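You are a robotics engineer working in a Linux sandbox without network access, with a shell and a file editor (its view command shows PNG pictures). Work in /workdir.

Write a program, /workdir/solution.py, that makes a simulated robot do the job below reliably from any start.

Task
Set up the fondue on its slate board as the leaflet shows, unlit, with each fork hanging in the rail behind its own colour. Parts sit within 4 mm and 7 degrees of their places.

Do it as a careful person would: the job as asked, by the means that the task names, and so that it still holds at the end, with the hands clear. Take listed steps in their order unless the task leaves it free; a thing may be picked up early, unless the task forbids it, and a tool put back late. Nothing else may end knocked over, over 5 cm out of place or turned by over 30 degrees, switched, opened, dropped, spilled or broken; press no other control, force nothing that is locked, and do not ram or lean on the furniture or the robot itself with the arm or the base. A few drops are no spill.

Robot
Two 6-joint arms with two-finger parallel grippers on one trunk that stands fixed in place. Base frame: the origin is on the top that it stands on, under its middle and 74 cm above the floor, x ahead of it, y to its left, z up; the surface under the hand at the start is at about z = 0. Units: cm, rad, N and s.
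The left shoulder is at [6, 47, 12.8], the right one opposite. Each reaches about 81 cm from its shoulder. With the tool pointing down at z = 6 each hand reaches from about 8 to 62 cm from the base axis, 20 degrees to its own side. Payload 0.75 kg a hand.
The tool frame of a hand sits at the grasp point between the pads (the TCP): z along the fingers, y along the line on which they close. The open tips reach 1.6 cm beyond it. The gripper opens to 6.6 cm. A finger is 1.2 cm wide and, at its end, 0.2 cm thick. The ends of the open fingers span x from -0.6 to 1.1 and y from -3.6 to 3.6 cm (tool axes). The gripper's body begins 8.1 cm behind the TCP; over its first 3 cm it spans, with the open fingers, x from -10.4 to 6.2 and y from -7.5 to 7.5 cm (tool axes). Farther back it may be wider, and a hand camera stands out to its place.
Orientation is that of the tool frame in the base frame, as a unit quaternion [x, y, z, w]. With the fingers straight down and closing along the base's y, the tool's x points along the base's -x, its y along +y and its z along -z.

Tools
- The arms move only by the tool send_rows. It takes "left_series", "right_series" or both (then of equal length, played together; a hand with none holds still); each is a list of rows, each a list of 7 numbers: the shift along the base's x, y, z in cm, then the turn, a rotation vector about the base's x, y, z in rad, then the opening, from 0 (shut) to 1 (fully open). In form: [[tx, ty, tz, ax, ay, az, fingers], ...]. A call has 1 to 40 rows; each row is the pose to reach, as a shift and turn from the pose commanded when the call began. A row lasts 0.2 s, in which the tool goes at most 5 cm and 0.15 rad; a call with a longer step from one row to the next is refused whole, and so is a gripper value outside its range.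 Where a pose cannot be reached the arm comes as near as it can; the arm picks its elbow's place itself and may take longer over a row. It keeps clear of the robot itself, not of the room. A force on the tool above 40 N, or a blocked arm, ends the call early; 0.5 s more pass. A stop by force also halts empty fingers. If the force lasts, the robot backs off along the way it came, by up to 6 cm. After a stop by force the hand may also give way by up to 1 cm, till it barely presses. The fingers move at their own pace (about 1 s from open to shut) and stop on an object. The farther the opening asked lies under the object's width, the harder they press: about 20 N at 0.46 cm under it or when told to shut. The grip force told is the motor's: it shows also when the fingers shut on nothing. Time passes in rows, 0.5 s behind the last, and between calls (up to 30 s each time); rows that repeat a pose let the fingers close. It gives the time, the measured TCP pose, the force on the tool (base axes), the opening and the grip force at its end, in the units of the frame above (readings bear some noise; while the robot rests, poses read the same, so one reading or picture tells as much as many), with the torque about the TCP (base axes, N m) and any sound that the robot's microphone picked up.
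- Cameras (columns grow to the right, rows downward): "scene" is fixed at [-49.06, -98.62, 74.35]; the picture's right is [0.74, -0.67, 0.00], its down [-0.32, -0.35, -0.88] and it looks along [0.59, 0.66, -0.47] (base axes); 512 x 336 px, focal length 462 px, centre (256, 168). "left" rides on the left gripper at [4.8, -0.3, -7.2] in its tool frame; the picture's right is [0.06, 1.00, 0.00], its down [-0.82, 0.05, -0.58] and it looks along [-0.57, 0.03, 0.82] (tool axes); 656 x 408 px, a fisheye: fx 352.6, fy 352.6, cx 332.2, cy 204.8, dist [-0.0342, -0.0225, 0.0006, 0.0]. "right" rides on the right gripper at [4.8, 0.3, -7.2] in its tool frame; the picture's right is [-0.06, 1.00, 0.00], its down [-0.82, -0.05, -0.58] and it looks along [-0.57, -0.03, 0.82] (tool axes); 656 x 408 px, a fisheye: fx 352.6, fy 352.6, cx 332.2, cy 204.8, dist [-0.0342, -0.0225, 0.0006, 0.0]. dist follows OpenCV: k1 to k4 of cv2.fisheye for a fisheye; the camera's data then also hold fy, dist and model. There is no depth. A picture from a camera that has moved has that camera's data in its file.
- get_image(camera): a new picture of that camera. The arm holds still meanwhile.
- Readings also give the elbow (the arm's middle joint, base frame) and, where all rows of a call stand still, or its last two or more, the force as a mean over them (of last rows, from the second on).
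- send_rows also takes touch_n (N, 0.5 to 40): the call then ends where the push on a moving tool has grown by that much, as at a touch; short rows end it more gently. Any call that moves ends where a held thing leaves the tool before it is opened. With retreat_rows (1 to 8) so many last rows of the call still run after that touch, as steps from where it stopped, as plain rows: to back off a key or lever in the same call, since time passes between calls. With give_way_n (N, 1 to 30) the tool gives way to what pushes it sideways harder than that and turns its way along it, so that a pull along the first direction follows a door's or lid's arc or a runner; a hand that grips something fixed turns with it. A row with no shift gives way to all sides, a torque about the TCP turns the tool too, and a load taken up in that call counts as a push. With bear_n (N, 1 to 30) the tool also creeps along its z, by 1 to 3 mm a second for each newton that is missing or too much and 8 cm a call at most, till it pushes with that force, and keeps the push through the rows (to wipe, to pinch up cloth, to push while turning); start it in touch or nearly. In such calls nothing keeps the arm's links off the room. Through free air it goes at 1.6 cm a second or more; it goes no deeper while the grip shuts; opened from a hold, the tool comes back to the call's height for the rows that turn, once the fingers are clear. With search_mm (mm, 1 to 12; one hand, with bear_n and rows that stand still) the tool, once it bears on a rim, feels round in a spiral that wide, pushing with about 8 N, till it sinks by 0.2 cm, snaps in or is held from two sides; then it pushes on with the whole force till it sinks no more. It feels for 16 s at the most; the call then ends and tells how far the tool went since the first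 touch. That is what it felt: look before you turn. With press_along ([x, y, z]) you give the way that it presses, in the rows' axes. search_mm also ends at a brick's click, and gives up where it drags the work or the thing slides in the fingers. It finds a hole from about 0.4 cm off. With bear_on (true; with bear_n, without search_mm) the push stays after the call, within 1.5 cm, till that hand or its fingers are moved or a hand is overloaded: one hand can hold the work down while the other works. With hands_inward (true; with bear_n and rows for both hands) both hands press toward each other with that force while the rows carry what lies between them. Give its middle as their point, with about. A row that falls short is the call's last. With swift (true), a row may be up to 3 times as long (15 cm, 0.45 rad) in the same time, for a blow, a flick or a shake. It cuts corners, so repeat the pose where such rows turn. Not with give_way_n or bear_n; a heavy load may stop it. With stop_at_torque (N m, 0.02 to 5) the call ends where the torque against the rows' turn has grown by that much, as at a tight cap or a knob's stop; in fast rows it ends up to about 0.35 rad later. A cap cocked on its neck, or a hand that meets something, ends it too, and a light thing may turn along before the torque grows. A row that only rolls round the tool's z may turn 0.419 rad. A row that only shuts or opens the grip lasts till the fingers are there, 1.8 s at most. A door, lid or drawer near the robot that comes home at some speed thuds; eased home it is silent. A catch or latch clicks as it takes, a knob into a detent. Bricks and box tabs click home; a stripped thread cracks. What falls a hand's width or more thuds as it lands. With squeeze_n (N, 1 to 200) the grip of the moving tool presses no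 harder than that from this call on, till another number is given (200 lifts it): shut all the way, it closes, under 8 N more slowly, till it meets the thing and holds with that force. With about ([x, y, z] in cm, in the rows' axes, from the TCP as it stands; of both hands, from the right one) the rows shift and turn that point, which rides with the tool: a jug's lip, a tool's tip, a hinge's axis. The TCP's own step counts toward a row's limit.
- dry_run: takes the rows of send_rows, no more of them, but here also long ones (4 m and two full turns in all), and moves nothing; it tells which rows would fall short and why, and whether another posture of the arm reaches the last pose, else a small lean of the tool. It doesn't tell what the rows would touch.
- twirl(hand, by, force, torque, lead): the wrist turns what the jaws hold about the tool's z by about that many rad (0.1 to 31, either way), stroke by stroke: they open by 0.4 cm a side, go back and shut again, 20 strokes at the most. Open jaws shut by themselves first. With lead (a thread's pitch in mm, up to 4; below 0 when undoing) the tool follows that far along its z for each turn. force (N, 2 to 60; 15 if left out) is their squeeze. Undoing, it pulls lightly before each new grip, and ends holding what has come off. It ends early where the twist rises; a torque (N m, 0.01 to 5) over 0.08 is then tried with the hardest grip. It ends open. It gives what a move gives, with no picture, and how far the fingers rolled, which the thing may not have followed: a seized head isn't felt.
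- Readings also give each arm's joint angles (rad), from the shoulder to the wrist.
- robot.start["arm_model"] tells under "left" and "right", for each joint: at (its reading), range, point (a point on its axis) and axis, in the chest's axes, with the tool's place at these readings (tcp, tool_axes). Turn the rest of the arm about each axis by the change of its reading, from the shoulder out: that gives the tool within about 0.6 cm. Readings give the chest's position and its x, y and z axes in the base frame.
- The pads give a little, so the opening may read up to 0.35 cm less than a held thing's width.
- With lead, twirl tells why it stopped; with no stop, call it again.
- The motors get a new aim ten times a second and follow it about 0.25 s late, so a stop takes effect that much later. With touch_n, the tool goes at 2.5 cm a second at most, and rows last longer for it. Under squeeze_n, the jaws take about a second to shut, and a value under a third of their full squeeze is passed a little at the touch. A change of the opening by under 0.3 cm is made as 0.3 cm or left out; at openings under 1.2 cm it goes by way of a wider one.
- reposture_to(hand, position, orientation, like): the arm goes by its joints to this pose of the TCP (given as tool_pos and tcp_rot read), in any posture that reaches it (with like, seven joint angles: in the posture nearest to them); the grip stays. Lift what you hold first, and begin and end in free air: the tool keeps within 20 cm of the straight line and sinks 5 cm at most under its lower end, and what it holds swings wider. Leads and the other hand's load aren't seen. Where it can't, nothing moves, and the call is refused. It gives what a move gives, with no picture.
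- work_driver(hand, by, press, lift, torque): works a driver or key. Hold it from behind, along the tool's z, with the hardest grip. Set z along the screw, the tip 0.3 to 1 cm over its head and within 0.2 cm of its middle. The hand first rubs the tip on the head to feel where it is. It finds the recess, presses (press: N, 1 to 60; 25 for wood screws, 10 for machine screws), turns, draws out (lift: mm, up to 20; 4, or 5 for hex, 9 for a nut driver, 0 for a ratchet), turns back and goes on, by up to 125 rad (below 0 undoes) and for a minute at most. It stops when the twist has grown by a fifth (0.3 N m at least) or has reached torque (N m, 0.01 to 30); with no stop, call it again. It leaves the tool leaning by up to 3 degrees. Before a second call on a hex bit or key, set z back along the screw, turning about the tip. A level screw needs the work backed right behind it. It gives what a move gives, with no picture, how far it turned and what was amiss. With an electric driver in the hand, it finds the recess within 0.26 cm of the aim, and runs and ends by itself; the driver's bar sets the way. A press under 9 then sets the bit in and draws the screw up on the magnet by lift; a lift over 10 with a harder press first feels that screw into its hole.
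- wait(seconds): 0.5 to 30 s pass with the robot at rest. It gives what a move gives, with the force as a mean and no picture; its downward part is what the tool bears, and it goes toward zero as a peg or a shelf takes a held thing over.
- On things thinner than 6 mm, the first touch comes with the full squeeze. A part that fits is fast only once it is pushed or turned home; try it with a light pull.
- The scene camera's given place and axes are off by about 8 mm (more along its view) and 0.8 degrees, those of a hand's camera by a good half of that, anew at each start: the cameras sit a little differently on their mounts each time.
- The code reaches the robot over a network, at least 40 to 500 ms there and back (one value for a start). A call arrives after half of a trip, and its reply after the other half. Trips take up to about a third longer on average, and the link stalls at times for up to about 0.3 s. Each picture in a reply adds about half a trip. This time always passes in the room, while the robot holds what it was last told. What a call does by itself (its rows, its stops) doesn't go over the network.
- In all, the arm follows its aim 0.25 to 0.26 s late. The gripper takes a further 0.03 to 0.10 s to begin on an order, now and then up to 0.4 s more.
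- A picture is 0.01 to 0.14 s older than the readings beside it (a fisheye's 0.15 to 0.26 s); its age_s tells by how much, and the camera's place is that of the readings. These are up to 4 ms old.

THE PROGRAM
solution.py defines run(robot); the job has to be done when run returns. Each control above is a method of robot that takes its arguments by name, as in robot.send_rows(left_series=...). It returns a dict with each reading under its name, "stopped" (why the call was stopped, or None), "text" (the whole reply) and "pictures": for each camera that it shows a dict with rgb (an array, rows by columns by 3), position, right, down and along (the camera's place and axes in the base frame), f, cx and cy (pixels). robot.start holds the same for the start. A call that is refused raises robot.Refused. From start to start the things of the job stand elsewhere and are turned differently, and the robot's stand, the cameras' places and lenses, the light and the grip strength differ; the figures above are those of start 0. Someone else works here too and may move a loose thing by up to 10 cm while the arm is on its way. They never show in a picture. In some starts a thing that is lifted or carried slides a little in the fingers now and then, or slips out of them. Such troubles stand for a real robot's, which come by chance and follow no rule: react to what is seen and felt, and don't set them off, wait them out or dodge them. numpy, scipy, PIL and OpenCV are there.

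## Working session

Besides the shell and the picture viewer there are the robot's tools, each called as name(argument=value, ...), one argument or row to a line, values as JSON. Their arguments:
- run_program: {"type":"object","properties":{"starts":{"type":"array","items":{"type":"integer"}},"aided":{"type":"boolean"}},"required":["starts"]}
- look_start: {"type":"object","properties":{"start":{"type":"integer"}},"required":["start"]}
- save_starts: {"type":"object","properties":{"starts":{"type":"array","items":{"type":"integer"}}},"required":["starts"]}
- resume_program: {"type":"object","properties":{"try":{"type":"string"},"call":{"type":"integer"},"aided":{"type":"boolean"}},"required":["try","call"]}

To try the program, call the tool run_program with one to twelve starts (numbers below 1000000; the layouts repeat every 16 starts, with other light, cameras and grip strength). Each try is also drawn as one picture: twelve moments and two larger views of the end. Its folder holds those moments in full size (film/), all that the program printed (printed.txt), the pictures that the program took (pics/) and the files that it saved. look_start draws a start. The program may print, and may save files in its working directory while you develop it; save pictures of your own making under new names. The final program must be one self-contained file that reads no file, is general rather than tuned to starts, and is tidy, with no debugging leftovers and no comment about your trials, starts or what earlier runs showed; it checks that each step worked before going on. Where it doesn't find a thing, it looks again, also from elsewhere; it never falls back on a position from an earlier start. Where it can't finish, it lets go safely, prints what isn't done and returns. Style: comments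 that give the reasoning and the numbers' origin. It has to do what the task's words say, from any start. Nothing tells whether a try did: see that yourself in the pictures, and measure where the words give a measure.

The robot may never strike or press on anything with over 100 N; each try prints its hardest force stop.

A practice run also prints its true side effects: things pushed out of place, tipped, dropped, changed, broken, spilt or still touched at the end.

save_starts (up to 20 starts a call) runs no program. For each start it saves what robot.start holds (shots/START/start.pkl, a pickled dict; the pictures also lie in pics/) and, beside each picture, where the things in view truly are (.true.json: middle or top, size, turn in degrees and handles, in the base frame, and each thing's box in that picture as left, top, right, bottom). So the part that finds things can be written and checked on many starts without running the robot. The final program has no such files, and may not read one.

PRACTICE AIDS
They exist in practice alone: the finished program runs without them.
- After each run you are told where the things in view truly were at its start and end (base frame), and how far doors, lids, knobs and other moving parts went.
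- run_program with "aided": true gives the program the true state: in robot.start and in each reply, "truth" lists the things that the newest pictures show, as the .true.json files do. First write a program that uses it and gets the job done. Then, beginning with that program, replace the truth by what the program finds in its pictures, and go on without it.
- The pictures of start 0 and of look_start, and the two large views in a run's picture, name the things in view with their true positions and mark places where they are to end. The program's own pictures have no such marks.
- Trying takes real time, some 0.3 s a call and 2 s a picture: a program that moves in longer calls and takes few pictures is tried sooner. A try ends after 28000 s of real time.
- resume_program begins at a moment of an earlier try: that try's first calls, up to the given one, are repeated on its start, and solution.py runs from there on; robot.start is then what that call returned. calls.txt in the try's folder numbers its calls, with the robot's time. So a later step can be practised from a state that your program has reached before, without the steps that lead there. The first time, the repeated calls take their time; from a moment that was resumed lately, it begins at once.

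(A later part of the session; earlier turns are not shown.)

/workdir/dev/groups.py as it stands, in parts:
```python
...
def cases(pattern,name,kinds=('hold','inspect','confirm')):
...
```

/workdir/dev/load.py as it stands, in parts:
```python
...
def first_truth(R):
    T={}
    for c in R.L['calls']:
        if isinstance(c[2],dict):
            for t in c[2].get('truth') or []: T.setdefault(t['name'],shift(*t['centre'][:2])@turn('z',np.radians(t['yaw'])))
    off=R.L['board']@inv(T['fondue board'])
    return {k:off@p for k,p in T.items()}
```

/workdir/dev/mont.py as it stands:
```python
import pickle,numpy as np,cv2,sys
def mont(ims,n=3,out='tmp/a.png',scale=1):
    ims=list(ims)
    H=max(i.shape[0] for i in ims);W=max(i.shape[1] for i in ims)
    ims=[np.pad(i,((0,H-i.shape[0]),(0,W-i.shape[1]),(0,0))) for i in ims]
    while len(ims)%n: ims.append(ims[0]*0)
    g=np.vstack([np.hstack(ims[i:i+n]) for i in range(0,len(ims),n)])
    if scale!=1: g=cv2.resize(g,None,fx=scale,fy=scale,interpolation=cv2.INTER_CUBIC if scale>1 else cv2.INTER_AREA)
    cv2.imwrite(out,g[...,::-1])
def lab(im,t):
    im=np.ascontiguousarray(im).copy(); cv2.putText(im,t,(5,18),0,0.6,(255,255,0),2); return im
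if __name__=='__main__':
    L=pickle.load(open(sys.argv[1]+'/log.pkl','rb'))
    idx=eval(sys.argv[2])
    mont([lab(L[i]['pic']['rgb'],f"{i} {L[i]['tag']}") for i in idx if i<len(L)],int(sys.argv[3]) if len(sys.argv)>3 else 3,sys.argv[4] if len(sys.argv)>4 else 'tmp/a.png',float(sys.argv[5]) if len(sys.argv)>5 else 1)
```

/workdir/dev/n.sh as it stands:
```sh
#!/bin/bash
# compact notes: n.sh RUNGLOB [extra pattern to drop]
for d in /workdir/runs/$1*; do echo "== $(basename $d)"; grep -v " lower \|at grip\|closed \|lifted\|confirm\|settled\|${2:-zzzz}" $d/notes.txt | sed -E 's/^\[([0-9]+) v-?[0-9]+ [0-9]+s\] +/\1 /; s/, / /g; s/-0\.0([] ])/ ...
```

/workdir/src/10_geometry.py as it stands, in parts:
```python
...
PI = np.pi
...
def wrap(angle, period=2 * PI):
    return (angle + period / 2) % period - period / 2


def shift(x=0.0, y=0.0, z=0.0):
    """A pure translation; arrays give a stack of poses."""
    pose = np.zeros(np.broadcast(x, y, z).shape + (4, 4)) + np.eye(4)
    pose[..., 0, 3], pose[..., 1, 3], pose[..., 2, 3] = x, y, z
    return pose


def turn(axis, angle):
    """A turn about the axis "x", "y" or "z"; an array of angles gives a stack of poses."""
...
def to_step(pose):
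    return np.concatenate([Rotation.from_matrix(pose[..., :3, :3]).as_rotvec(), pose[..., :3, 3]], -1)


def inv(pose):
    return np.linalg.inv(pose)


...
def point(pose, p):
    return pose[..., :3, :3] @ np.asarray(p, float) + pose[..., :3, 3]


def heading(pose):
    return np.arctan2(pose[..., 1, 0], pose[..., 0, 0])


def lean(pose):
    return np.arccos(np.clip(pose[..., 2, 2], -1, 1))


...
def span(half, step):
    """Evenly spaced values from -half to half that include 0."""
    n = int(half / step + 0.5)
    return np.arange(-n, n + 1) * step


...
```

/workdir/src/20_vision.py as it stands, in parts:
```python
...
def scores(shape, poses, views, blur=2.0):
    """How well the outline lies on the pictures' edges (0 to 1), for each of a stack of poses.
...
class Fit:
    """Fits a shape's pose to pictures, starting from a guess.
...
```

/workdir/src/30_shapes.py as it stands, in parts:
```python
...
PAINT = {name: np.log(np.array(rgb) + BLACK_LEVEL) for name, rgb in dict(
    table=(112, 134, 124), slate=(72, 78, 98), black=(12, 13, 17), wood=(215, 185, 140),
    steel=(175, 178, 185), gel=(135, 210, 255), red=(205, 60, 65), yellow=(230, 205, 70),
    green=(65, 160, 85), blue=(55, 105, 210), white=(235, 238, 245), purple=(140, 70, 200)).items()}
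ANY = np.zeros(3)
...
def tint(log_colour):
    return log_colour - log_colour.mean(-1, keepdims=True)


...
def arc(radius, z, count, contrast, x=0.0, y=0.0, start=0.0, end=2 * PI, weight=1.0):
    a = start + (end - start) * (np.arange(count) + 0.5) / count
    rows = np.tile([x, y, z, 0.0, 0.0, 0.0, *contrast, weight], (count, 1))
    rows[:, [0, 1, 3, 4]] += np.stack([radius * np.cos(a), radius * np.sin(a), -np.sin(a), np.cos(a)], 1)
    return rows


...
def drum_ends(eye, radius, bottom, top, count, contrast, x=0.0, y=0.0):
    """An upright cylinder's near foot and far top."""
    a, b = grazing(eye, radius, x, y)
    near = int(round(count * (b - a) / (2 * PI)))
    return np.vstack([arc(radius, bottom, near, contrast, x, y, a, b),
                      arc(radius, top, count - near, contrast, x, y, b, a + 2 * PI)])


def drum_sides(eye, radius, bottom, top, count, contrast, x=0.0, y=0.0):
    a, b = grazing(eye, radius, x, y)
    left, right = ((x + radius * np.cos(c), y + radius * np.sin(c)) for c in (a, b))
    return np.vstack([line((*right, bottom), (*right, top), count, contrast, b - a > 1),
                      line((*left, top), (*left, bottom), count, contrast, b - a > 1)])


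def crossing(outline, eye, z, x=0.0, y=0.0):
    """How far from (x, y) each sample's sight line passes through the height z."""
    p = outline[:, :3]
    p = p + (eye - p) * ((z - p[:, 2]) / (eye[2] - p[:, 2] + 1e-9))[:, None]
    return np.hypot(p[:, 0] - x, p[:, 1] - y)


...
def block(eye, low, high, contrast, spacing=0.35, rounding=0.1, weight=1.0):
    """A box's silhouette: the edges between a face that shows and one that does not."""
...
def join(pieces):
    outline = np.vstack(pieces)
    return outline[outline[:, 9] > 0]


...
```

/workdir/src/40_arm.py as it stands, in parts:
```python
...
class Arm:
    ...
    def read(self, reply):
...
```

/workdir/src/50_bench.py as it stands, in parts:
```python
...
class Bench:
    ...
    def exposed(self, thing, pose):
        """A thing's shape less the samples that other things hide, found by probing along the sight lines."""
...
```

```bash
cd /workdir; export OMP_NUM_THREADS=1; cat dev/fits.py; grep "register\|confirm" runs/019_start11/notes.txt | sed -n 1,60p | cut -c1-120 | awk 'NR%2==0' | head -30;  K=1.2 C="(420,480)" N=4 B=1 python3 dev/fits.py runs/019_start11 45 46 77 78 79 80 87
```

```text
exec(open('/workdir/dev/load.py').read())
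R=Run(sys.argv[1]); ims=[]; k=float(os.environ.get('K',1.5)); crop=eval(os.environ.get('C','(420,560)'))
T={t.name:t for t in R.bench.things}
for a in sys.argv[2:]:
    if a[0]=='v':
        v=R.view(int(a[1:])); ims.append(lab(draw(v,[],k),a)); continue
    f=R.L['fits'][int(a)]
    for i,c in zip(f['views'],f['cams']):
        v=R.view(i); v.place(c)
        ims.append(lab(draw(v,[(T[f['name']].shape,f['pose'])]+([(board_shape,f.get('board',R.L['board']))] if os.environ.get('B') else []),k,crop),f"{f['what']}#{a} v{i} {f['match']:.2f}"))
if os.path.exists('/workdir/tmp/a.png'): os.remove('/workdir/tmp/a.png')
n=int(os.environ.get('N',3)); h=max(i.shape[0] for i in ims); w=max(i.shape[1] for i in ims)
out=np.zeros((h*((len(ims)+n-1)//n),w*min(n,len(ims)),3),'u1')
for j,i in enumerate(ims): out[j//n*h:j//n*h+i.shape[0],j%n*w:j%n*w+i.shape[1]]=i
cv2.imwrite('/workdir/tmp/a.png',out[...,::-1])
[168 v49 306s]   confirm#15 58 1.0 1.0 turn [0.0, 0.0, 0.02] nose [-0.17, -0.33, -0.02]
[228 v54 382s]   confirm#19 50 1.0 1.0 turn [-0.0, -0.0, -0.0] nose [0.08, 0.2, 0.09]
[295 v59 449s]   register#22 21 0.95  turn [-0.0, 0.0, 0.0] nose [0.01, 0.03, -0.06]
[306 v61 468s]   confirm#25 57 0.95 0.95 turn [-0.0, -0.0, 0.04] nose [-0.3, -0.53, 0.01]
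[368 v67 547s]   confirm#29 52 0.98 0.98 turn [0.0, -0.0, -0.0] nose [-0.06, 0.04, 0.06]
[443 v72 629s]   confirm#33 74 0.89 0.89 turn [0.0, 0.0, -0.02] nose [0.1, 0.17, -0.01]
[499 v77 694s]   register#36 42 0.93  turn [0.0, -0.0, 0.0] nose [-0.02, 0.04, -0.04]
[510 v79 717s]   confirm#39 74 1.0 1.0 turn [0.0, 0.0, 0.01] nose [-0.0, -0.06, -0.01]
[569 v84 790s]   confirm#43 74 1.0 1.0 turn [-0.0, -0.0, -0.0] nose [0.05, 0.07, 0.02]
[595 v87 824s]   register#45 23 0.83  turn [-0.0, 0.0, -0.0] nose [0.06, 0.05, -0.06]
[610 v91 843s]   register#49 40 0.85  turn [-0.0, 0.0, -0.0] nose [0.05, 0.04, -0.08]
[638 v95 886s]   register#53 41 0.88  turn [0.0, 0.0, -0.0] nose [-0.01, 0.06, -0.1]
[668 v99 936s]   register#57 40 0.88  turn [0.0, 0.0, 0.0] nose [0.03, 0.02, -0.06]
[707 v105 1018s]   register#62 41 0.9  turn [-0.0, 0.0, 0.0] nose [-0.01, 0.05, -0.09]
[742 v109 1072s]   register#66 37 0.92  turn [0.0, 0.0, -0.0] nose [-0.0, 0.07, -0.12]
[762 v113 1107s]   register#70 38 0.89  turn [0.0, 0.0, 0.0] nose [0.08, 0.02, -0.07]
[847 v118 1213s]   confirm#75 66 0.97 0.97 turn [-0.0, -0.0, 0.0] nose [-0.07, 0.01, 0.0]
[869 v121 1243s]   register#77 22 0.73  turn [0.0, 0.0, -0.0] nose [0.02, 0.02, -0.04]
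[911 v127 1282s]   register#81 22 0.73  turn [0.0, 0.0, 0.0] nose [0.01, 0.08, -0.11]
[956 v133 1324s]   register#85 23 0.78  turn [0.0, 0.0, 0.0] nose [0.04, 0.0, -0.02]
[1010 v141 1377s]   register#90 22 0.82  turn [0.0, 0.0, 0.0] nose [0.06, 0.01, -0.05]
[1059 v147 1429s]   register#94 21 0.76  turn [0.0, 0.0, 0.0] nose [0.07, -0.02, 0.0]
[1103 v153 1470s]   register#98 22 0.68  turn [0.0, 0.0, 0.0] nose [0.05, 0.04, -0.04]
[1143 v159 1508s]   register#102 22 0.73  turn [0.0, 0.0, 0.0] nose [0.04, 0.05, -0.07]
[1186 v165 1548s]   register#106 23 0.74  turn [0.0, 0.0, -0.0] nose [0.04, 0.05, -0.08]
[1237 v171 1605s]   register#110 37 0.86  turn [-0.0, 0.0, -0.0] nose [0.03, 0.05, -0.07]
[1278 v177 1645s]   register#114 33 0.82  turn [0.0, 0.0, 0.0] nose [0.06, 0.04, -0.1]
[1323 v183 1689s]   register#118 20 0.8  turn [-0.0, 0.0, 0.0] nose [0.03, 0.05, -0.06]
[1351 v188 1718s]   register#122 37 0.84  turn [0.0, 0.0, 0.0] nose [0.03, -0.0, -0.08]
[1410 v196 1783s]   register#127 23 0.83  turn [0.0, -0.0, 0.0] nose [0.36, 0.06, -0.12]
```

View /workdir/tmp/a.png

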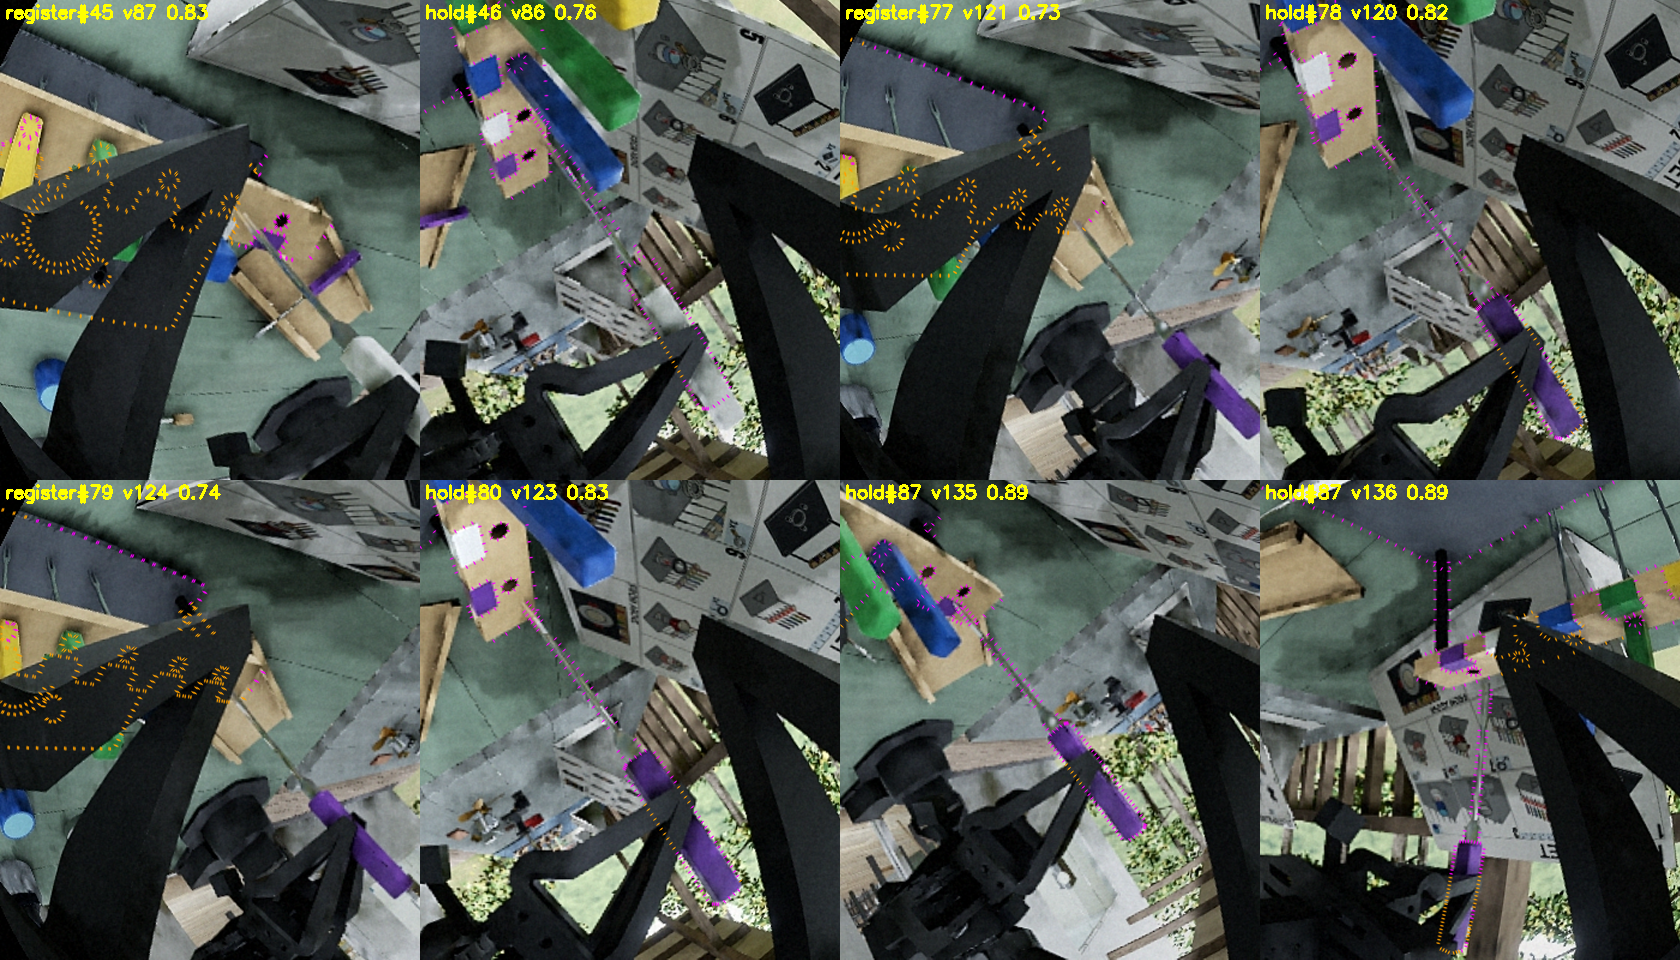

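```bash
cd /workdir; dev/n.sh 019_start14 "inspect\|register\|search" | grep -v "placed" | cut -c1-100 | head -70
```

```text
== 019_start14
59 calib [0 3 3 5 6 7 8 9 11 13 15 19 20 23 24 25 26 30] [] .705 [41.626 -1.379 -1.635] [.017 .001 -
160 MOVE red fork right 5.907 tilt 90 0 [-2.0 8.4 12.8]
188 hold#16 188 .79  turn [0 0 0] nose [.08 -.05 -.1]
219 lowered -.004 -.004 TRUE [-1.98 8.28 11.4] 0
229 MOVE red fork left 1.983 tilt 80 0 [-10 8.4 12.8]
268 hold#21 171 .74  turn [-.03 .02 0] nose [-.74 .04 .06]
298 lowered -.106 -.106 TRUE [-10.1 8.32 11.3] 1
308 MOVE red fork left 1.837 tilt 80 0 [-10 8.4 12.8]
344 hold#26 170 .79  turn [-.02 0 0] nose [-.56 -.08 .25]
367 lowered -.057 -.057 TRUE [-10.1 8.22 11.3] 2
377 MOVE red fork left 1.836 tilt 80 0 [-10 8.4 12.8]
411 hold#31 164 .82  turn [-.03 -.02 0] nose [-.54 -.11 .16]
441 lowered -.101 -.101 TRUE [-10 8.32 11.3] 2
451 MOVE red fork left 1.837 tilt 80 0 [-10 8.4 12.8]
485 hold#36 181 .71  turn [.01 -.02 0] nose [-.45 .22 .23]
514 lowered .028 .028 TRUE [-10.1 8.32 11.4] 1
524 MOVE red fork left 1.836 tilt 80 0 [-10 8.4 12.8]
561 hold#41 169 .73  turn [-.03 0 0] nose [-.64 -.06 .14]
591 lowered -.076 -.076 TRUE [-10 8.32 11.3] 2
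601 MOVE red fork left 1.837 tilt 80 0 [-10 8.4 12.8]
635 hold#46 170 .79  turn [-.02 0 0] nose [-.39 .09 .21]
661 lowered -.007 -.007 TRUE [-10 8.32 11.4] 1
671 MOVE red fork left 1.836 tilt 80 0 [-10 8.4 12.8]
709 hold#51 172 .75  turn [0 -.04 0] nose [-.36 .13 .17]
718 lowered 9.671 9.69 TRUE [-9.91 8.33 21.1] 1
728 hold#52 166 .78  turn [-.03 .02 0] nose [-.18 -.3 -.02]
755 lowered -.071 -.071 TRUE [-10.1 8.22 11.4] 2
765 MOVE yellow fork right 5.037 tilt 100 0 [-6.0 8.4 12.8]
795 hold#57 142 .76  turn [0 .01 0] nose [.16 .01 .03]
817 lowered -.083 -.083 TRUE [-5.99 8.3 11.3] 0
827 MOVE green fork right 3.582 tilt 90 0 [-2.0 8.4 12.8]
857 hold#62 148 .81  turn [-.02 .01 0] nose [-.03 -.13 -.03]
881 lowered .03 .03 TRUE [-2.08 8.27 11.5] 0
891 MOVE blue fork right 3.798 tilt 90 0 [2.0 8.4 12.8]
922 hold#67 174 .89  turn [-.02 0 0] nose [.06 -.25 .04]
952 lowered -.033 -.033 TRUE [1.91 8.45 11.3] 0
962 MOVE white fork right 2.604 tilt 90 0 [6.0 8.4 12.8]
992 hold#72 192 .82  turn [.01 0 0] nose [.05 .03 -.06]
1013 lowered .19 .19 TRUE [6.03 8.34 11.5] 0
1023 MOVE purple fork right 2.706 tilt 90 0 [10 8.4 12.8]
1053 hold#77 130 .8  turn [-.01 -.02 0] nose [.17 -.11 .06]
1081 lowered .003 .003 TRUE [9.94 8.41 11.3] 1
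1091 MOVE red fork left 2.005 tilt 80 0 [-10 8.4 12.8]
1128 hold#83 36 .81  turn [.03 -.02 0] nose [.11 .76 -.25]
1155 lowered -.066 -.066 TRUE [-10.1 8.22 11.9] 3
1165 MOVE red fork left 1.995 tilt 80 0 [-10 8.4 12.8]
1203 hold#90 39 .87  turn [.02 -.06 0] nose [.6 .82 -.34]
1213 hold#92 49 .9  turn [-.02 .04 0] nose [-.39 -.2 -.09]
1242 lowered .009 .009 TRUE [-10 8.32 11.4] 2
1252 MOVE red fork left 1.991 tilt 80 0 [-10 8.4 12.8]
1289 hold#99 39 .92  turn [.02 -.04 0] nose [.5 .66 -1.06]
1299 hold#101 45 .89  turn [-.02 0 0] nose [.04 -.11 .63]
1309 lowered 9.694 9.731 TRUE [-10 8.22 21.2] 1
1322 hold#103 44 .89  turn [.03 -.02 0] nose [.24 .26 .01]
1332 lowered 9.668 9.8 TRUE [-9.99 8.12 21.2] 2
1344 hold#105 47 .83  turn [.01 -.04 0] nose [.45 .35 0]
1358 lowered 9.594 9.628 TRUE [-9.88 8.03 21.1] 2
1370 hold#107 47 .96  turn [0 .01 0] nose [-.16 -.04 .06]
1382 lowered 9.674 9.664 TRUE [-9.98 8.02 21.1] 2
1394 hold#109 47 .94  turn [.02 -.01 0] nose [.21 .3 -.02]
1407 lowered 9.638 9.606 TRUE [-9.77 7.84 21.1] 2
1419 hold#111 49 .9  turn [.01 -.03 0] nose [.41 .17 -.02]
1427 lowered 9.556 9.54 TRUE [-9.78 7.94 21.0] 2
1440 hold#113 47 .83  turn [.01 .01 0] nose [-.11 .11 .01]
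1453 lowered 9.589 9.76 TRUE [-9.66 7.74 21.2] 1
1456 TROUBLE the red fork does not go in
1469 hold#115 32 .88  turn [.07 -.04 0] nose [.53 .58 2.08]
1469 TROUBLE the red fork has shifted in the fingers
1469 TROUBLE there is nowhere to leave the red fork
```

```bash
cd /workdir; dev/n.sh 019_start16 "search" | cut -c1-110 | tail -32; dev/n.sh 019_start16 | sed -n 2p
```

```text
988 inspect#79 271 .82  turn [.01 0 0] nose [.05 -.08 -.25]
988 placed [0 .01 0 .1 .1 -.28] TRUE [.06 -2.2 4.9] -120
988 MOVE fondue pot left 1.219 tilt 12.0 0 [0 -2.2 7.7]
999 TROUBLE the fondue pot has been moved
999 MOVE fondue pot left 1.198 tilt 12.0 0 [0 -2.2 7.7]
1027 hold#84 327 .46  turn [-.01 .07 -.02] nose [-.42 -.24 -.6]
1040 lowered .116 .116 TRUE [-.04 -2.3 11.3] -4
1050 register#85 74 .55  turn [0 0 0] nose [-.11 .03 .17]
1050 inspect#86 250 .59  turn [.02 0 -.11] nose [.02 .37 .04]
1050 placed [0 -.01 -.11 .17 .04 .15] TRUE [-.04 -2.3 11.3] -4
1050 MOVE fondue pot left 1.285 tilt 12.0 0 [0 -2.2 7.7]
1082 register#89 145 .59  turn [0 0 0] nose [.04 .05 -.01]
1082 hold#90 285 .48  turn [-.01 .04 .01] nose [-.17 -.37 -.36]
1094 lowered .186 .186 TRUE [-.14 -2.3 11.3] 8
1104 register#91 50 .82  turn [.01 0 0] nose [.13 -.02 -.07]
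1104 inspect#92 201 .57  turn [-.01 .01 .05] nose [-.14 .36 .01]
1104 placed [0 .02 .04 .18 .09 .2] TRUE [-.14 -2.3 11.3] 7
1104 MOVE splash guard left 1.399 tilt 18.0 0 [0 -2.2 14.1]
1135 register#95 83 .48  turn [0 .02 3.1] nose [.21 -.24 -.33]
1135 register#96 56 .62  turn [0 .03 3.1] nose [-.02 -.04 -.34]
1135 hold#97 201 .72  turn [.04 -.01 0] nose [.22 -.26 .28]
1148 lowered .393 .561 TRUE [-.24 -2.3 15.4] -61
1161 register#98 143 .4  turn [0 .03 3.1] nose [-.08 .04 -.07]
1161 hold#99 124 .74  turn [0 .01 0] nose [-.09 .2 -.18]
1170 lowered .241 .264 TRUE [-.04 -2.3 15.2] -62
1180 register#100 22 .36  turn [0 .02 3.1] nose [.09 .11 -.5]
1180 register#101 88 .51  turn [0 .03 3.1] nose [.16 .06 -.52]
1180 inspect#102 125 .83  turn [.01 .02 0] nose [-.11 .13 .24]
1180 placed [0 0 0 .05 .12 .51] TRUE [-.24 -2.2 15.2] -63
1180 MOVE splash guard left 1.447 tilt 18.0 0 [0 -2.2 14.1]
1186 TROUBLE the splash guard is not where it was
1200 cpu 139.433
56 calib [0 2 3 4 5 7 11 13 15 16 21 29 33 37 39 41 43 44] [] .873 [41.068 3.275 -1.546] [-.014 .001 .005 .027 .039 -.016 .385 -.333 .054 -.
```

```bash
cd /workdir; export OMP_NUM_THREADS=1; grep "placed\|inspect" runs/019_start14/notes.txt | sed -n 3,8p | cut -c1-140; K=1.3 C="(520,480)" N=3 python3 dev/fits.py runs/019_start14 23 ; cp tmp/a.png tmp/b.png; K=1.6 C="(560,520)" N=3 python3 dev/fits.py runs/019_start16 82 83 84 86
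```

```text
[308 v59 448s]   inspect#23 95 0.8  turn [-0.02, 0.0, -0.0] nose [0.13, -0.13, -0.2]
[308 v59 448s]   placed [0.0, 0.01, -0.0, 0.22, -0.23, -0.31] TRUE [-10.0, 8.22, 11.3] 0
[377 v65 517s]   inspect#28 95 0.87  turn [-0.01, 0.01, 0.0] nose [0.01, 0.09, -0.21]
[377 v65 517s]   placed [0.01, 0.01, 0.0, 0.3, -0.12, -0.27] TRUE [-10.1, 8.22, 11.3] 2
[451 v71 590s]   inspect#33 95 0.89  turn [-0.01, 0.01, 0.0] nose [0.04, 0.06, -0.21]
[451 v71 590s]   placed [0.01, 0.01, 0.0, 0.27, -0.25, -0.31] TRUE [-10.0, 8.32, 11.3] 2
```

View /workdir/tmp/b.png

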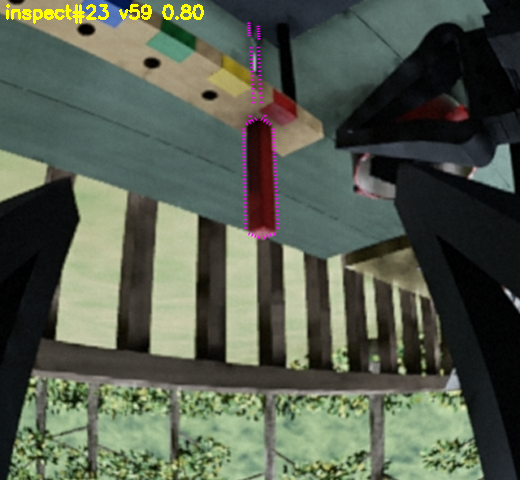

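View /workdir/tmp/a.png

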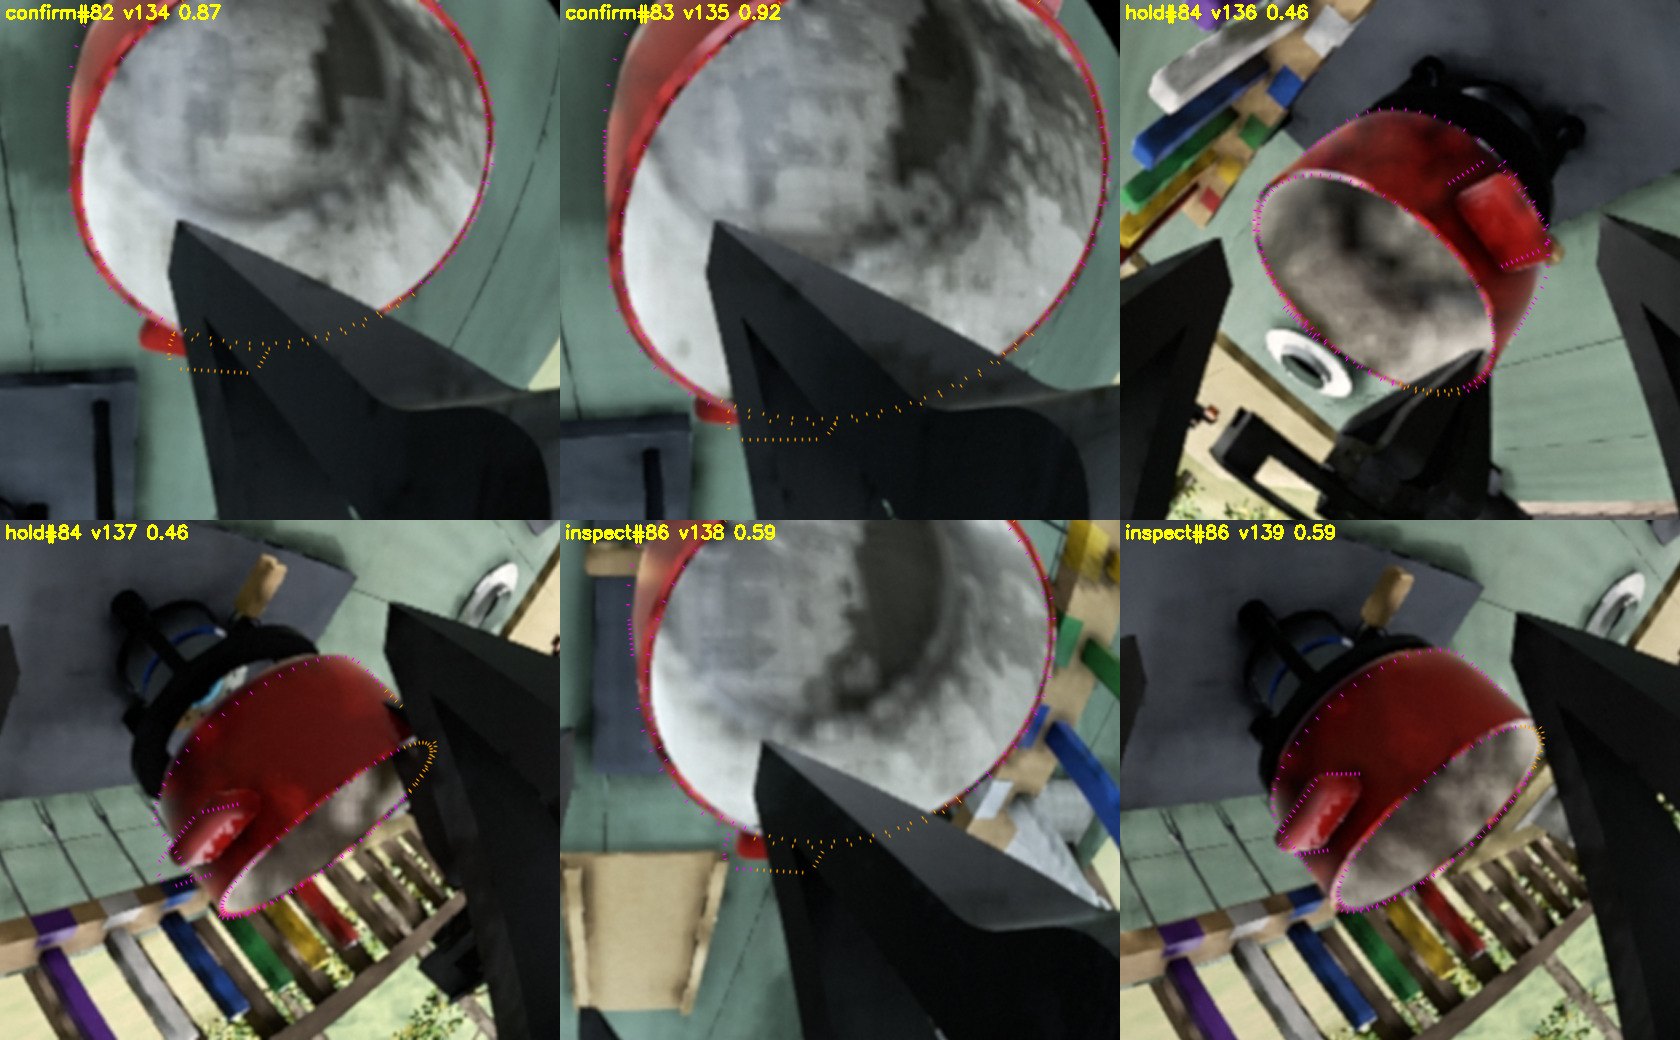

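```bash
cd /workdir; export OMP_NUM_THREADS=1; cat dev/groups.py dev/refit.py; K=3.6 C="(820,720)" N=2 python3 dev/fits.py runs/019_start16 84
```

```text
exec(open('/workdir/dev/load.py').read())
def cases(pattern,name,kinds=('hold','inspect','confirm')):
    out=[]
    for d in sorted(glob.glob('/workdir/runs/'+pattern)):
        R=Run(d)
        for k,f in enumerate(R.L['fits']):
            if f['name']==name and f['what'].split()[0] in kinds and f['views']:
                vs=[]
                for i,c in zip(f['views'],f['cams']): v=R.view(i); v.place(c); vs.append(v)
                b=copy.copy(R.bench); b.things=[copy.copy(t) for t in b.things]; b.board=b.things[0]; b.parts=b.things[3:]
                for t in b.things: t.pose=f['poses'][t.name]
                out.append(dict(f,views=vs,bench=b,thing=[t for t in b.things if t.name==name][0],id=f'{d[14:]}#{k}'))
    return out
def residuals(shape,pose,v):
    o=shape(point(inv(pose),v.eye)); px,n,seen=v.trace(o,pose); o,px,n=o[seen],px[seen],n[seen]
    if len(o)<4: return np.zeros((0,13))
    off,st=v.edges_near(px,n,o[:,6:9],4); j=(st*np.exp(-.5*(off/2.5)**2)).argmax(1); r=np.arange(len(o))
    return np.c_[o,off[r,j],off[r,j]*np.linalg.norm(apply(pose,o[:,:3])-v.eye,axis=1)/352,st[r,j]]
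if __name__=='__main__':
    C=cases('015*','fondue pot')
    for kind in('confirm','hold','inspect'):
      for near in (1,0):
        A=[residuals(c['bench'].exposed(c['thing'],c['pose']),c['pose'],v) for c in C if c['what']==kind for v in c['views'] if (np.linalg.norm(v.eye-point(c['pose'],(0,0,7)))<17)==near]
        if not A: continue
        A=np.vstack(A); r=np.hypot(A[:,0],A[:,1]); z=A[:,2]
        G=dict(inner=(r<6.15)&(z>7),outer=(r>6.2)&(z>7),foot=z<1.8,side=(z>2)&(z<5.1),lug=r>6.45)
        print(kind,near,' | '.join(f'{g} n{m.sum()} st{A[m,12].mean():.2f} ok{np.mean((A[m,12]>.3)&(abs(A[m,10])<1)):.2f} {np.median(A[m,11]):+.2f}~{A[m,11].std():.2f}' for g,m in G.items() if m.any()))
exec(open('/workdir/dev/groups.py').read().split("if __name__")[0])
for name in sys.argv[2:]:
    out=[]
    for c in cases(sys.argv[1],name,('hold','inspect','confirm','search')):
        ms=[Fit(c['bench'].exposed(c['thing'],c['pose']),c['pose'],[v],(.03,.03,.05,.2,.2,.2)).match for v in c["views"]]+[Fit(c["bench"].exposed(c["thing"],c["pose"]),c["pose"],c["views"],(.03,.03,.05,.2,.2,.2)).match]*(len(c["views"])>1)
        out.append(f"{c['what'][0]}{c['match']*100:.0f}>"+'/'.join(f'{m*100:.0f}' for m in ms))
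    print(name,*out)
```

View /workdir/tmp/a.png

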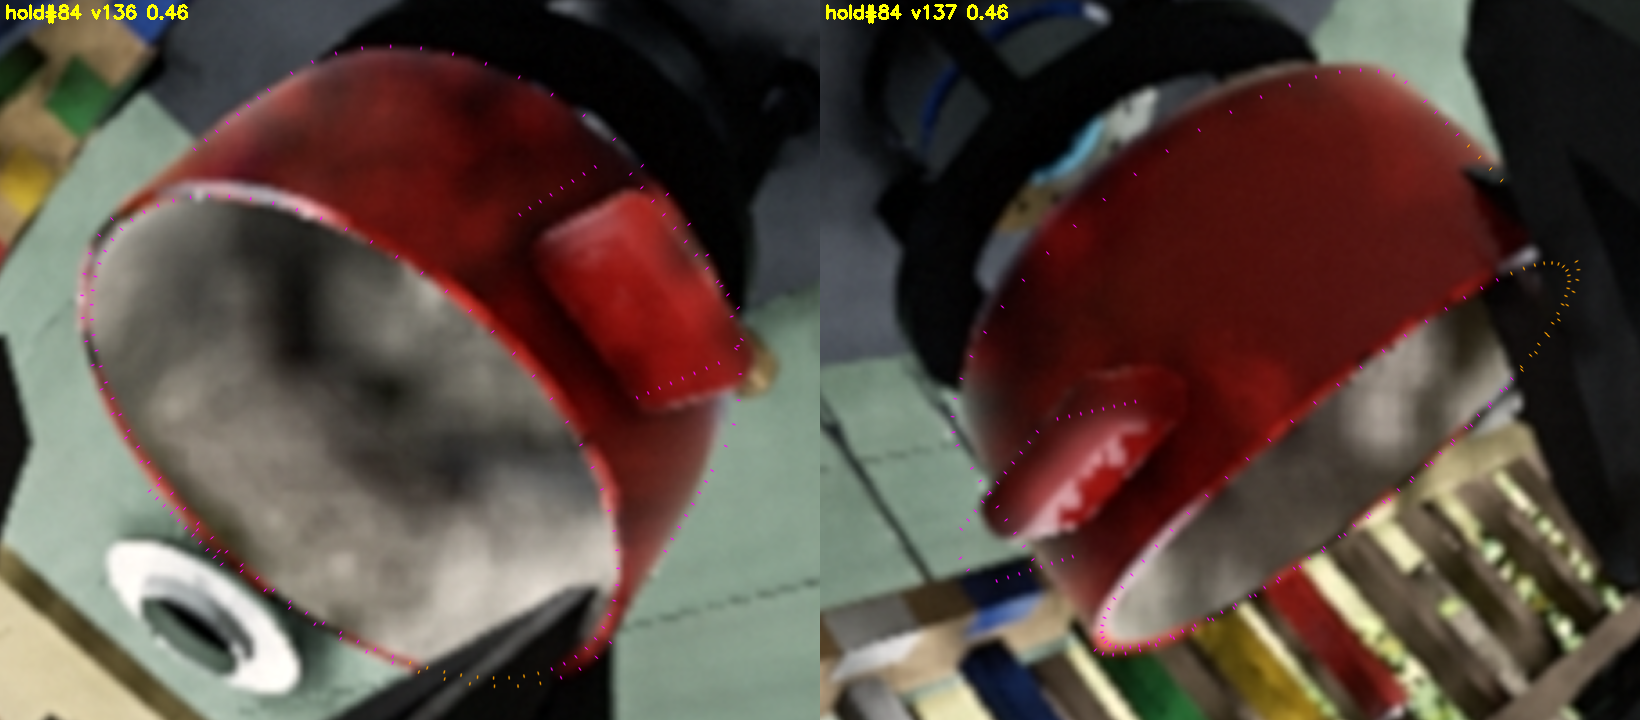

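```bash
cd /workdir; export OMP_NUM_THREADS=1; cat > tmp/t2.py <<'E'
exec(open('/workdir/dev/groups.py').read().split("if __name__")[0])
C=cases('01[569]*','fondue pot',('hold','inspect'))
def truth(c,name):
    for v in c['views'][::-1]:
        B=[t for t in v.truth if t['name']=='fondue board']; P=[t for t in v.truth if t['name']==name]
        if B and P:
            b=shift(*B[0]['centre'][:2])@turn('z',np.radians(B[0]['yaw'])); return np.r_[point(inv(b),P[0]['centre']),np.radians(P[0]['yaw']-B[0]['yaw'])]
red = 0.6 * tint(PAINT["red"])
def mk(inner,outer,lug,lugwall,zi=7.08,ri=6.09,zo=7.08,ro=6.36,zf=1.9):
    def shape(eye):
        lugs = join([block(eye, (a, -1.72, 5.2), (b, 1.72, 6.2), lug, 0.25, 0.25) for a, b in ((5.9, 8.8), (-8.8, -5.9))])
        lugs = lugs[(abs(lugs[:, 0]) > 6.5) & (crossing(lugs, eye, 7.1) > 6.4)]
        lugs[np.minimum(crossing(lugs, eye, 1.8), crossing(lugs, eye, 4.0)) < 6.3, 6:9] = lugwall
        return join([arc(ri, zi, 80, inner), drum_ends(eye, ro, zf, zo, 56, outer), drum_sides(eye, ro, 2.2, 5.0, 8, outer), lugs])
    return shape
V=dict(old=mk(-red,red,red,ANY),anyout=mk(-red,ANY,red,ANY),allany=mk(ANY,ANY,ANY,ANY),anyred=mk(ANY,ANY,red,ANY))
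if __name__=='__main__':
  for n,sh in V.items():
    E=[];M=[]
    for c in C:
        t=truth(c,'fondue pot')
        if t is None: continue
        c['thing'].shape=sh; shape=c['bench'].exposed(c['thing'],c['pose'])
        f=Fit(shape,c['pose'],c['views'],(.05,.05,.08,.3,.3,.3))
        def key(eye): o=shape(eye); return o[np.hypot(o[:,0],o[:,1])>6.45]
        p=max([f.pose@turn('z',a) for a in span(.3,.025)],key=lambda p:scores(key,p[None],c['views'],1.5)[0])
        f=Fit(shape,p,c['views'],(.05,.05,.02,.3,.3,.3)); l=inv(c['board'])@f.pose
        E.append(np.r_[point(l,(0,0,3.55))-t[:3],np.degrees(wrap(heading(l)-t[3],PI)),np.degrees(lean(l))*(c['what']=='inspect')]); M.append(f.match)
    E=np.array(E); print(n,len(E),'match',np.percentile(M,[0,20,50]),'mean',E.mean(0),'std',E.std(0),'max',abs(E).max(0)); print('   ',E[:,3].round(0).astype(int))
E
python3 tmp/t2.py
```

```text
old 40 match [0.45 0.54 0.58] mean [ 0.01 -0.06  0.11  0.29  0.42] std [0.19 0.17 0.08 3.32 0.54] max [ 0.4   0.47  0.21 17.06  2.2 ]
    [ 0  0  1  4  3  1  1  2 -2  1  2  0  1  0  2 -1 -4  0 -5  1 -1  0  0 -3  0  4 -1  1  0  0  0 17  1 -2 -2 -3 -3 -2 -1  3]
anyout 40 match [0.57 0.68 0.71] mean [ 0.01 -0.06  0.05  0.14  0.45] std [0.13 0.14 0.08 3.44 0.63] max [ 0.24  0.5   0.2  18.6   2.38]
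    [ 0 -1  1  5  2  1  1  1 -3  1  2  0  0  0  2 -1 -4 -1 -4  0 -2 -1  0 -3  0  2 -1  1  0  0  0 19  0 -1 -2 -2 -3 -3 -1  1]
allany 40 match [0.74 0.79 0.83] mean [ 0.03 -0.06  0.11  0.11  0.59] std [0.15 0.13 0.07 2.17 0.72] max [0.29 0.44 0.22 5.21 2.58]
    [ 0 -1  2  5  4  1  1 -1  5  1  1  1  0  0  1 -1 -3  0 -3 -2  4 -5  0 -2  0  2 -1  2 -1  0  0 -1  1 -2 -1 -2  1 -3 -1  3]
anyred 40 match [0.74 0.76 0.8 ] mean [ 0.03 -0.05  0.11  0.12  0.55] std [0.15 0.15 0.08 3.39 0.7 ] max [ 0.3   0.45  0.22 18.24  2.47]
    [ 0  0  1  3  2  1  1  1 -4  1  2  0 -1  0  1 -1 -3  0 -6 -1 -1 -1  0 -2  0  2 -1  1 -1  0  0 18  1 -2  0 -3 -2 -3  0  2]
```

```bash
cd /workdir; export OMP_NUM_THREADS=1; cat > dev/slides.py <<'E'
# true in-hand slides from aided logs: jumps of the part's centre in the tool's frame between consecutive calls
exec(open('/workdir/dev/load.py').read())
for d in sorted(glob.glob('runs/'+sys.argv[1])):
    L=pickle.load(open(d+'/log.pkl','rb')); out=[]
    for k,f in enumerate(L['fits']):
        if f['what']=='hold' and len(f['views'])>1:
            s=to_step(f['pose']@inv(f['before']))[:3]; m=(f['pose']-f['before'])[:3,3]
            if np.linalg.norm(s[:2])>.09 or np.linalg.norm(m)>.55: out.append(f"{f['name'][:3]}{f['name'][-3:]}#{k} {np.linalg.norm(s[:2]):.2f} {m.round(1).tolist()} m{f['match']:.2f};")
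    print(d[5:],*out)
E
python3 dev/slides.py "01[569]*"; dev/n.sh 019_start12 "inspect\|register\|placed" | grep -B3 -A6 "slipped" | cut -c1-120;  dev/n.sh 019_start15 "inspect\|register\|placed\|search" | head -30 | cut -c1-90
```

```text
015_start1 redork#25 0.03 [-0.5, 0.2, -0.1] m0.75; burder#58 0.03 [-0.0, -0.0, -2.1] m0.60;
015_start13
015_start2 bluork#47 0.01 [-0.4, 0.1, 0.3] m0.88;
015_start3 redork#26 0.02 [-0.8, 0.1, 0.0] m0.82;
016_start4
016_start5
016_start6 bluork#60 0.01 [0.0, -0.6, -0.1] m0.82;
016_start7 redork#21 0.03 [-0.5, 0.1, -0.2] m0.95; fonpot#88 0.06 [-0.4, 0.2, -0.4] m0.50;
016_start8
016_start9 redork#21 0.00 [0.2, 0.6, -0.1] m0.73; fonpot#86 0.06 [-0.5, -0.1, -0.4] m0.53;
019_start10 fonpot#72 0.05 [-0.3, -0.4, -0.2] m0.66;
019_start11 whiork#59 0.13 [1.8, 0.9, 0.5] m0.53; purork#87 0.11 [-0.1, 0.4, 0.1] m0.89; fonpot#176 0.06 [-0.2, 0.2, -0.6] m0.58;
019_start12
019_start14 redork#21 0.03 [-0.6, 0.3, 0.1] m0.74; redork#26 0.02 [-0.5, 0.1, 0.2] m0.79; redork#31 0.03 [-0.7, 0.1, 0.2] m0.82; redork#36 0.02 [-0.6, 0.1, 0.2] m0.71; redork#41 0.03 [-0.7, 0.2, 0.1] m0.73; redork#46 0.02 [-0.4, 0.3, 0.2] m0.79; redork#51 0.04 [-0.7, 0.2, 0.2] m0.75; fonpot#153 0.05 [-0.3, -0.4, -0.3] m0.56; fonpot#158 0.12 [-0.4, 0.2, -0.5] m0.65;
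019_start15
019_start16 redork#21 0.02 [-0.5, 0.2, -0.3] m0.72; yelork#37 0.10 [-0.9, 0.3, 0.1] m0.63; fonpot#84 0.07 [-0.4, -0.2, -0.6] m0.46;
641 lowered .007 .007 TRUE [9.85 8.47 11.3] 0
651 MOVE burner holder right 1.261 tilt 0 0 [0 -2.2 1.4]
670 STOP stopped in row 1 (right hand): the held thing left the tool; the commanded pose is now the measured one t: 1033
670 TROUBLE the burner holder has slipped out
680 search burner holder#53 244 .95 .95 turn [-.01 0 0] nose [-.16 .12 -2.84]
680 MOVE burner holder right 1.264 tilt 0 0 [0 -2.2 1.4]
711 hold#56 207 .93  turn [-.01 -.02 0] nose [-.02 -.05 -.45]
727 lowered .143 -.047 TRUE [-.06 -2.2 2.6] -160
737 MOVE fuel tin right 1.106 tilt 0 0 [0 -2.2 1.8]
744 TROUBLE the fuel tin is not where it was
== 019_start15
59 calib [0 1 1 3 3 4 5 7 7 7 8 9 9 10 11 11 11 11] [] .431 [44.131 3.895 -3.195] [.001 .0
159 TROUBLE neither hand can take the red fork to its place
204 MOVE red fork right 4.222 tilt 80 0 [-10 8.4 12.8]
236 hold#18 145 .81  turn [.01 .01 0] nose [.07 .37 .06]
265 lowered -.103 -.103 TRUE [-9.95 8.39 11.3] -180
275 MOVE yellow fork right 3.375 tilt 90 0 [-6.0 8.4 12.8]
308 hold#23 106 .93  turn [.01 .01 0] nose [.07 .3 -.03]
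330 lowered -.072 -.072 TRUE [-5.95 8.4 11.3] -180
340 MOVE green fork right 3.281 tilt 90 0 [-2.0 8.4 12.8]
370 hold#28 97 .88  turn [.01 .01 0] nose [.06 .07 .03]
395 lowered .019 .019 TRUE [-1.94 8.41 11.4] -180
405 MOVE blue fork right 3.687 tilt 90 0 [2.0 8.4 12.8]
437 hold#33 141 .86  turn [0 0 0] nose [.1 0 .03]
459 lowered .067 .067 TRUE [1.97 8.31 11.5] -180
469 MOVE white fork right 3.231 tilt 90 0 [6.0 8.4 12.8]
497 hold#38 105 .83  turn [-.07 -.03 0] nose [.32 -.59 -.03]
511 lowered 9.52 9.577 TRUE [5.87 8.42 21.1] -180
521 hold#39 145 .95  turn [.05 .03 0] nose [-.25 .44 .15]
548 lowered -.006 -.006 TRUE [6.07 8.43 11.4] -180
558 MOVE purple fork right 3.137 tilt 90 0 [10 8.4 12.8]
588 hold#44 79 .91  turn [0 -.01 0] nose [.15 .07 -.09]
610 lowered -.092 -.092 TRUE [10.07 8.44 11.3] -180
620 MOVE burner holder left 1.353 tilt 12.0 0 [0 -2.2 1.4]
652 hold#49 137 .92  turn [.03 .03 0] nose [-.04 .1 -.02]
663 lowered .198 .269 TRUE [-.09 -2.11 2.9] -25
673 MOVE fuel tin left 1.348 tilt 18.0 0 [0 -2.2 1.8]
706 hold#53 103 .91  turn [.01 -.04 0] nose [.23 -.04 -.11]
723 lowered .068 .068 TRUE [.12 -2.2 3.5] -176
733 MOVE flame regulator right 3.757 tilt 0 0 [26.724 8.333 0]
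```

```bash
cd /workdir; export OMP_NUM_THREADS=1; dev/n.sh 019_start15 | grep "search\|^67\|^66" | cut -c1-110; python3 - <<'E'
exec(open('/workdir/dev/load.py').read())
L=pickle.load(open('runs/019_start15/log.pkl','rb'))
for k,f in enumerate(L['fits'][:17]):
    if f['name'] in('red fork','fork rest'): print(k,f['what'],f['pose'][:3,3],f['pose'][:3,2],np.degrees(heading(f['pose'])),f['match'])
E
K=2.2 C="(420,420)" N=4 python3 dev/fits.py runs/015_start1 58 59;  cp tmp/a.png tmp/b.png; K=2.2 C="(420,420)" N=4 python3 dev/fits.py runs/019_start15 49 50; python3 -c "
import cv2,numpy as np
a=cv2.imread('tmp/a.png');b=cv2.imread('tmp/b.png');w=max(a.shape[1],b.shape[1]);p=lambda i:np.pad(i,((0,0),(0,w-i.shape[1]),(0,0)))
cv2.imwrite('tmp/a.png',np.vstack([p(b),p(a)]))"
```

```text
159 search fuel tin#2 240 .96 .96 turn [0 0 0] nose [0 0 0]
159 search flame regulator#3 328 .98 .98 turn [0 0 0] nose [0 0 0]
159 search pot stand#4 300 .95 .95 turn [0 0 0] nose [0 0 0]
159 search fondue pot#5 344 .62 .62 turn [0 0 0] nose [0 0 0]
159 search red fork#6 88 .89 .89 turn [0 0 0] nose [0 0 0]
159 search yellow fork#7 228 .86 .86 turn [0 0 0] nose [0 0 0]
159 search green fork#8 209 .83 .83 turn [0 0 0] nose [0 0 0]
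159 search blue fork#9 228 .86 .86 turn [0 0 0] nose [0 0 0]
159 search white fork#10 228 .94 .94 turn [0 0 0] nose [0 0 0]
159 search purple fork#11 228 .88 .88 turn [0 0 0] nose [0 0 0]
159 search splash guard#12 272 .98 .98 turn [0 0 0] nose [0 0 0]
159 search burner holder#13 244 .92 .92 turn [0 0 0] nose [0 0 0]
204 search red fork#15 228 .71 .71 turn [0 0 -1.5] nose [-21.92 -51.88 1.22]
663 lowered .198 .269 TRUE [-.09 -2.11 2.9] -25
673 inspect#50 193 .94  turn [-.01 .01 0] nose [-.16 .09 -.21]
673 placed [.01 .02 .01 .02 -.01 .06] TRUE [.02 -2.2 2.5] -25
673 MOVE fuel tin left 1.348 tilt 18.0 0 [0 -2.2 1.8]
0 search fork rest [ 32.63 -31.46   0.  ] [-0.01 -0.    1.  ] 94.84433274355906 0.7772020725388601
6 search red fork [45.23 27.58  0.6 ] [-0.01  1.    0.  ] -179.19742290127047 0.8863636363636364
14 search red fork [55.13 30.16  1.8 ] [0.04 1.   0.  ] 177.98549528744877 0.23636363636363636
15 search red fork [ 33.32 -33.36   1.8 ] [ 1.    0.08 -0.  ] 94.81353748754591 0.7105263157894737
16 confirm [ 33.01 -33.49   1.8 ] [ 1.    0.08 -0.  ] 94.46841817286092 0.8863636363636364
```

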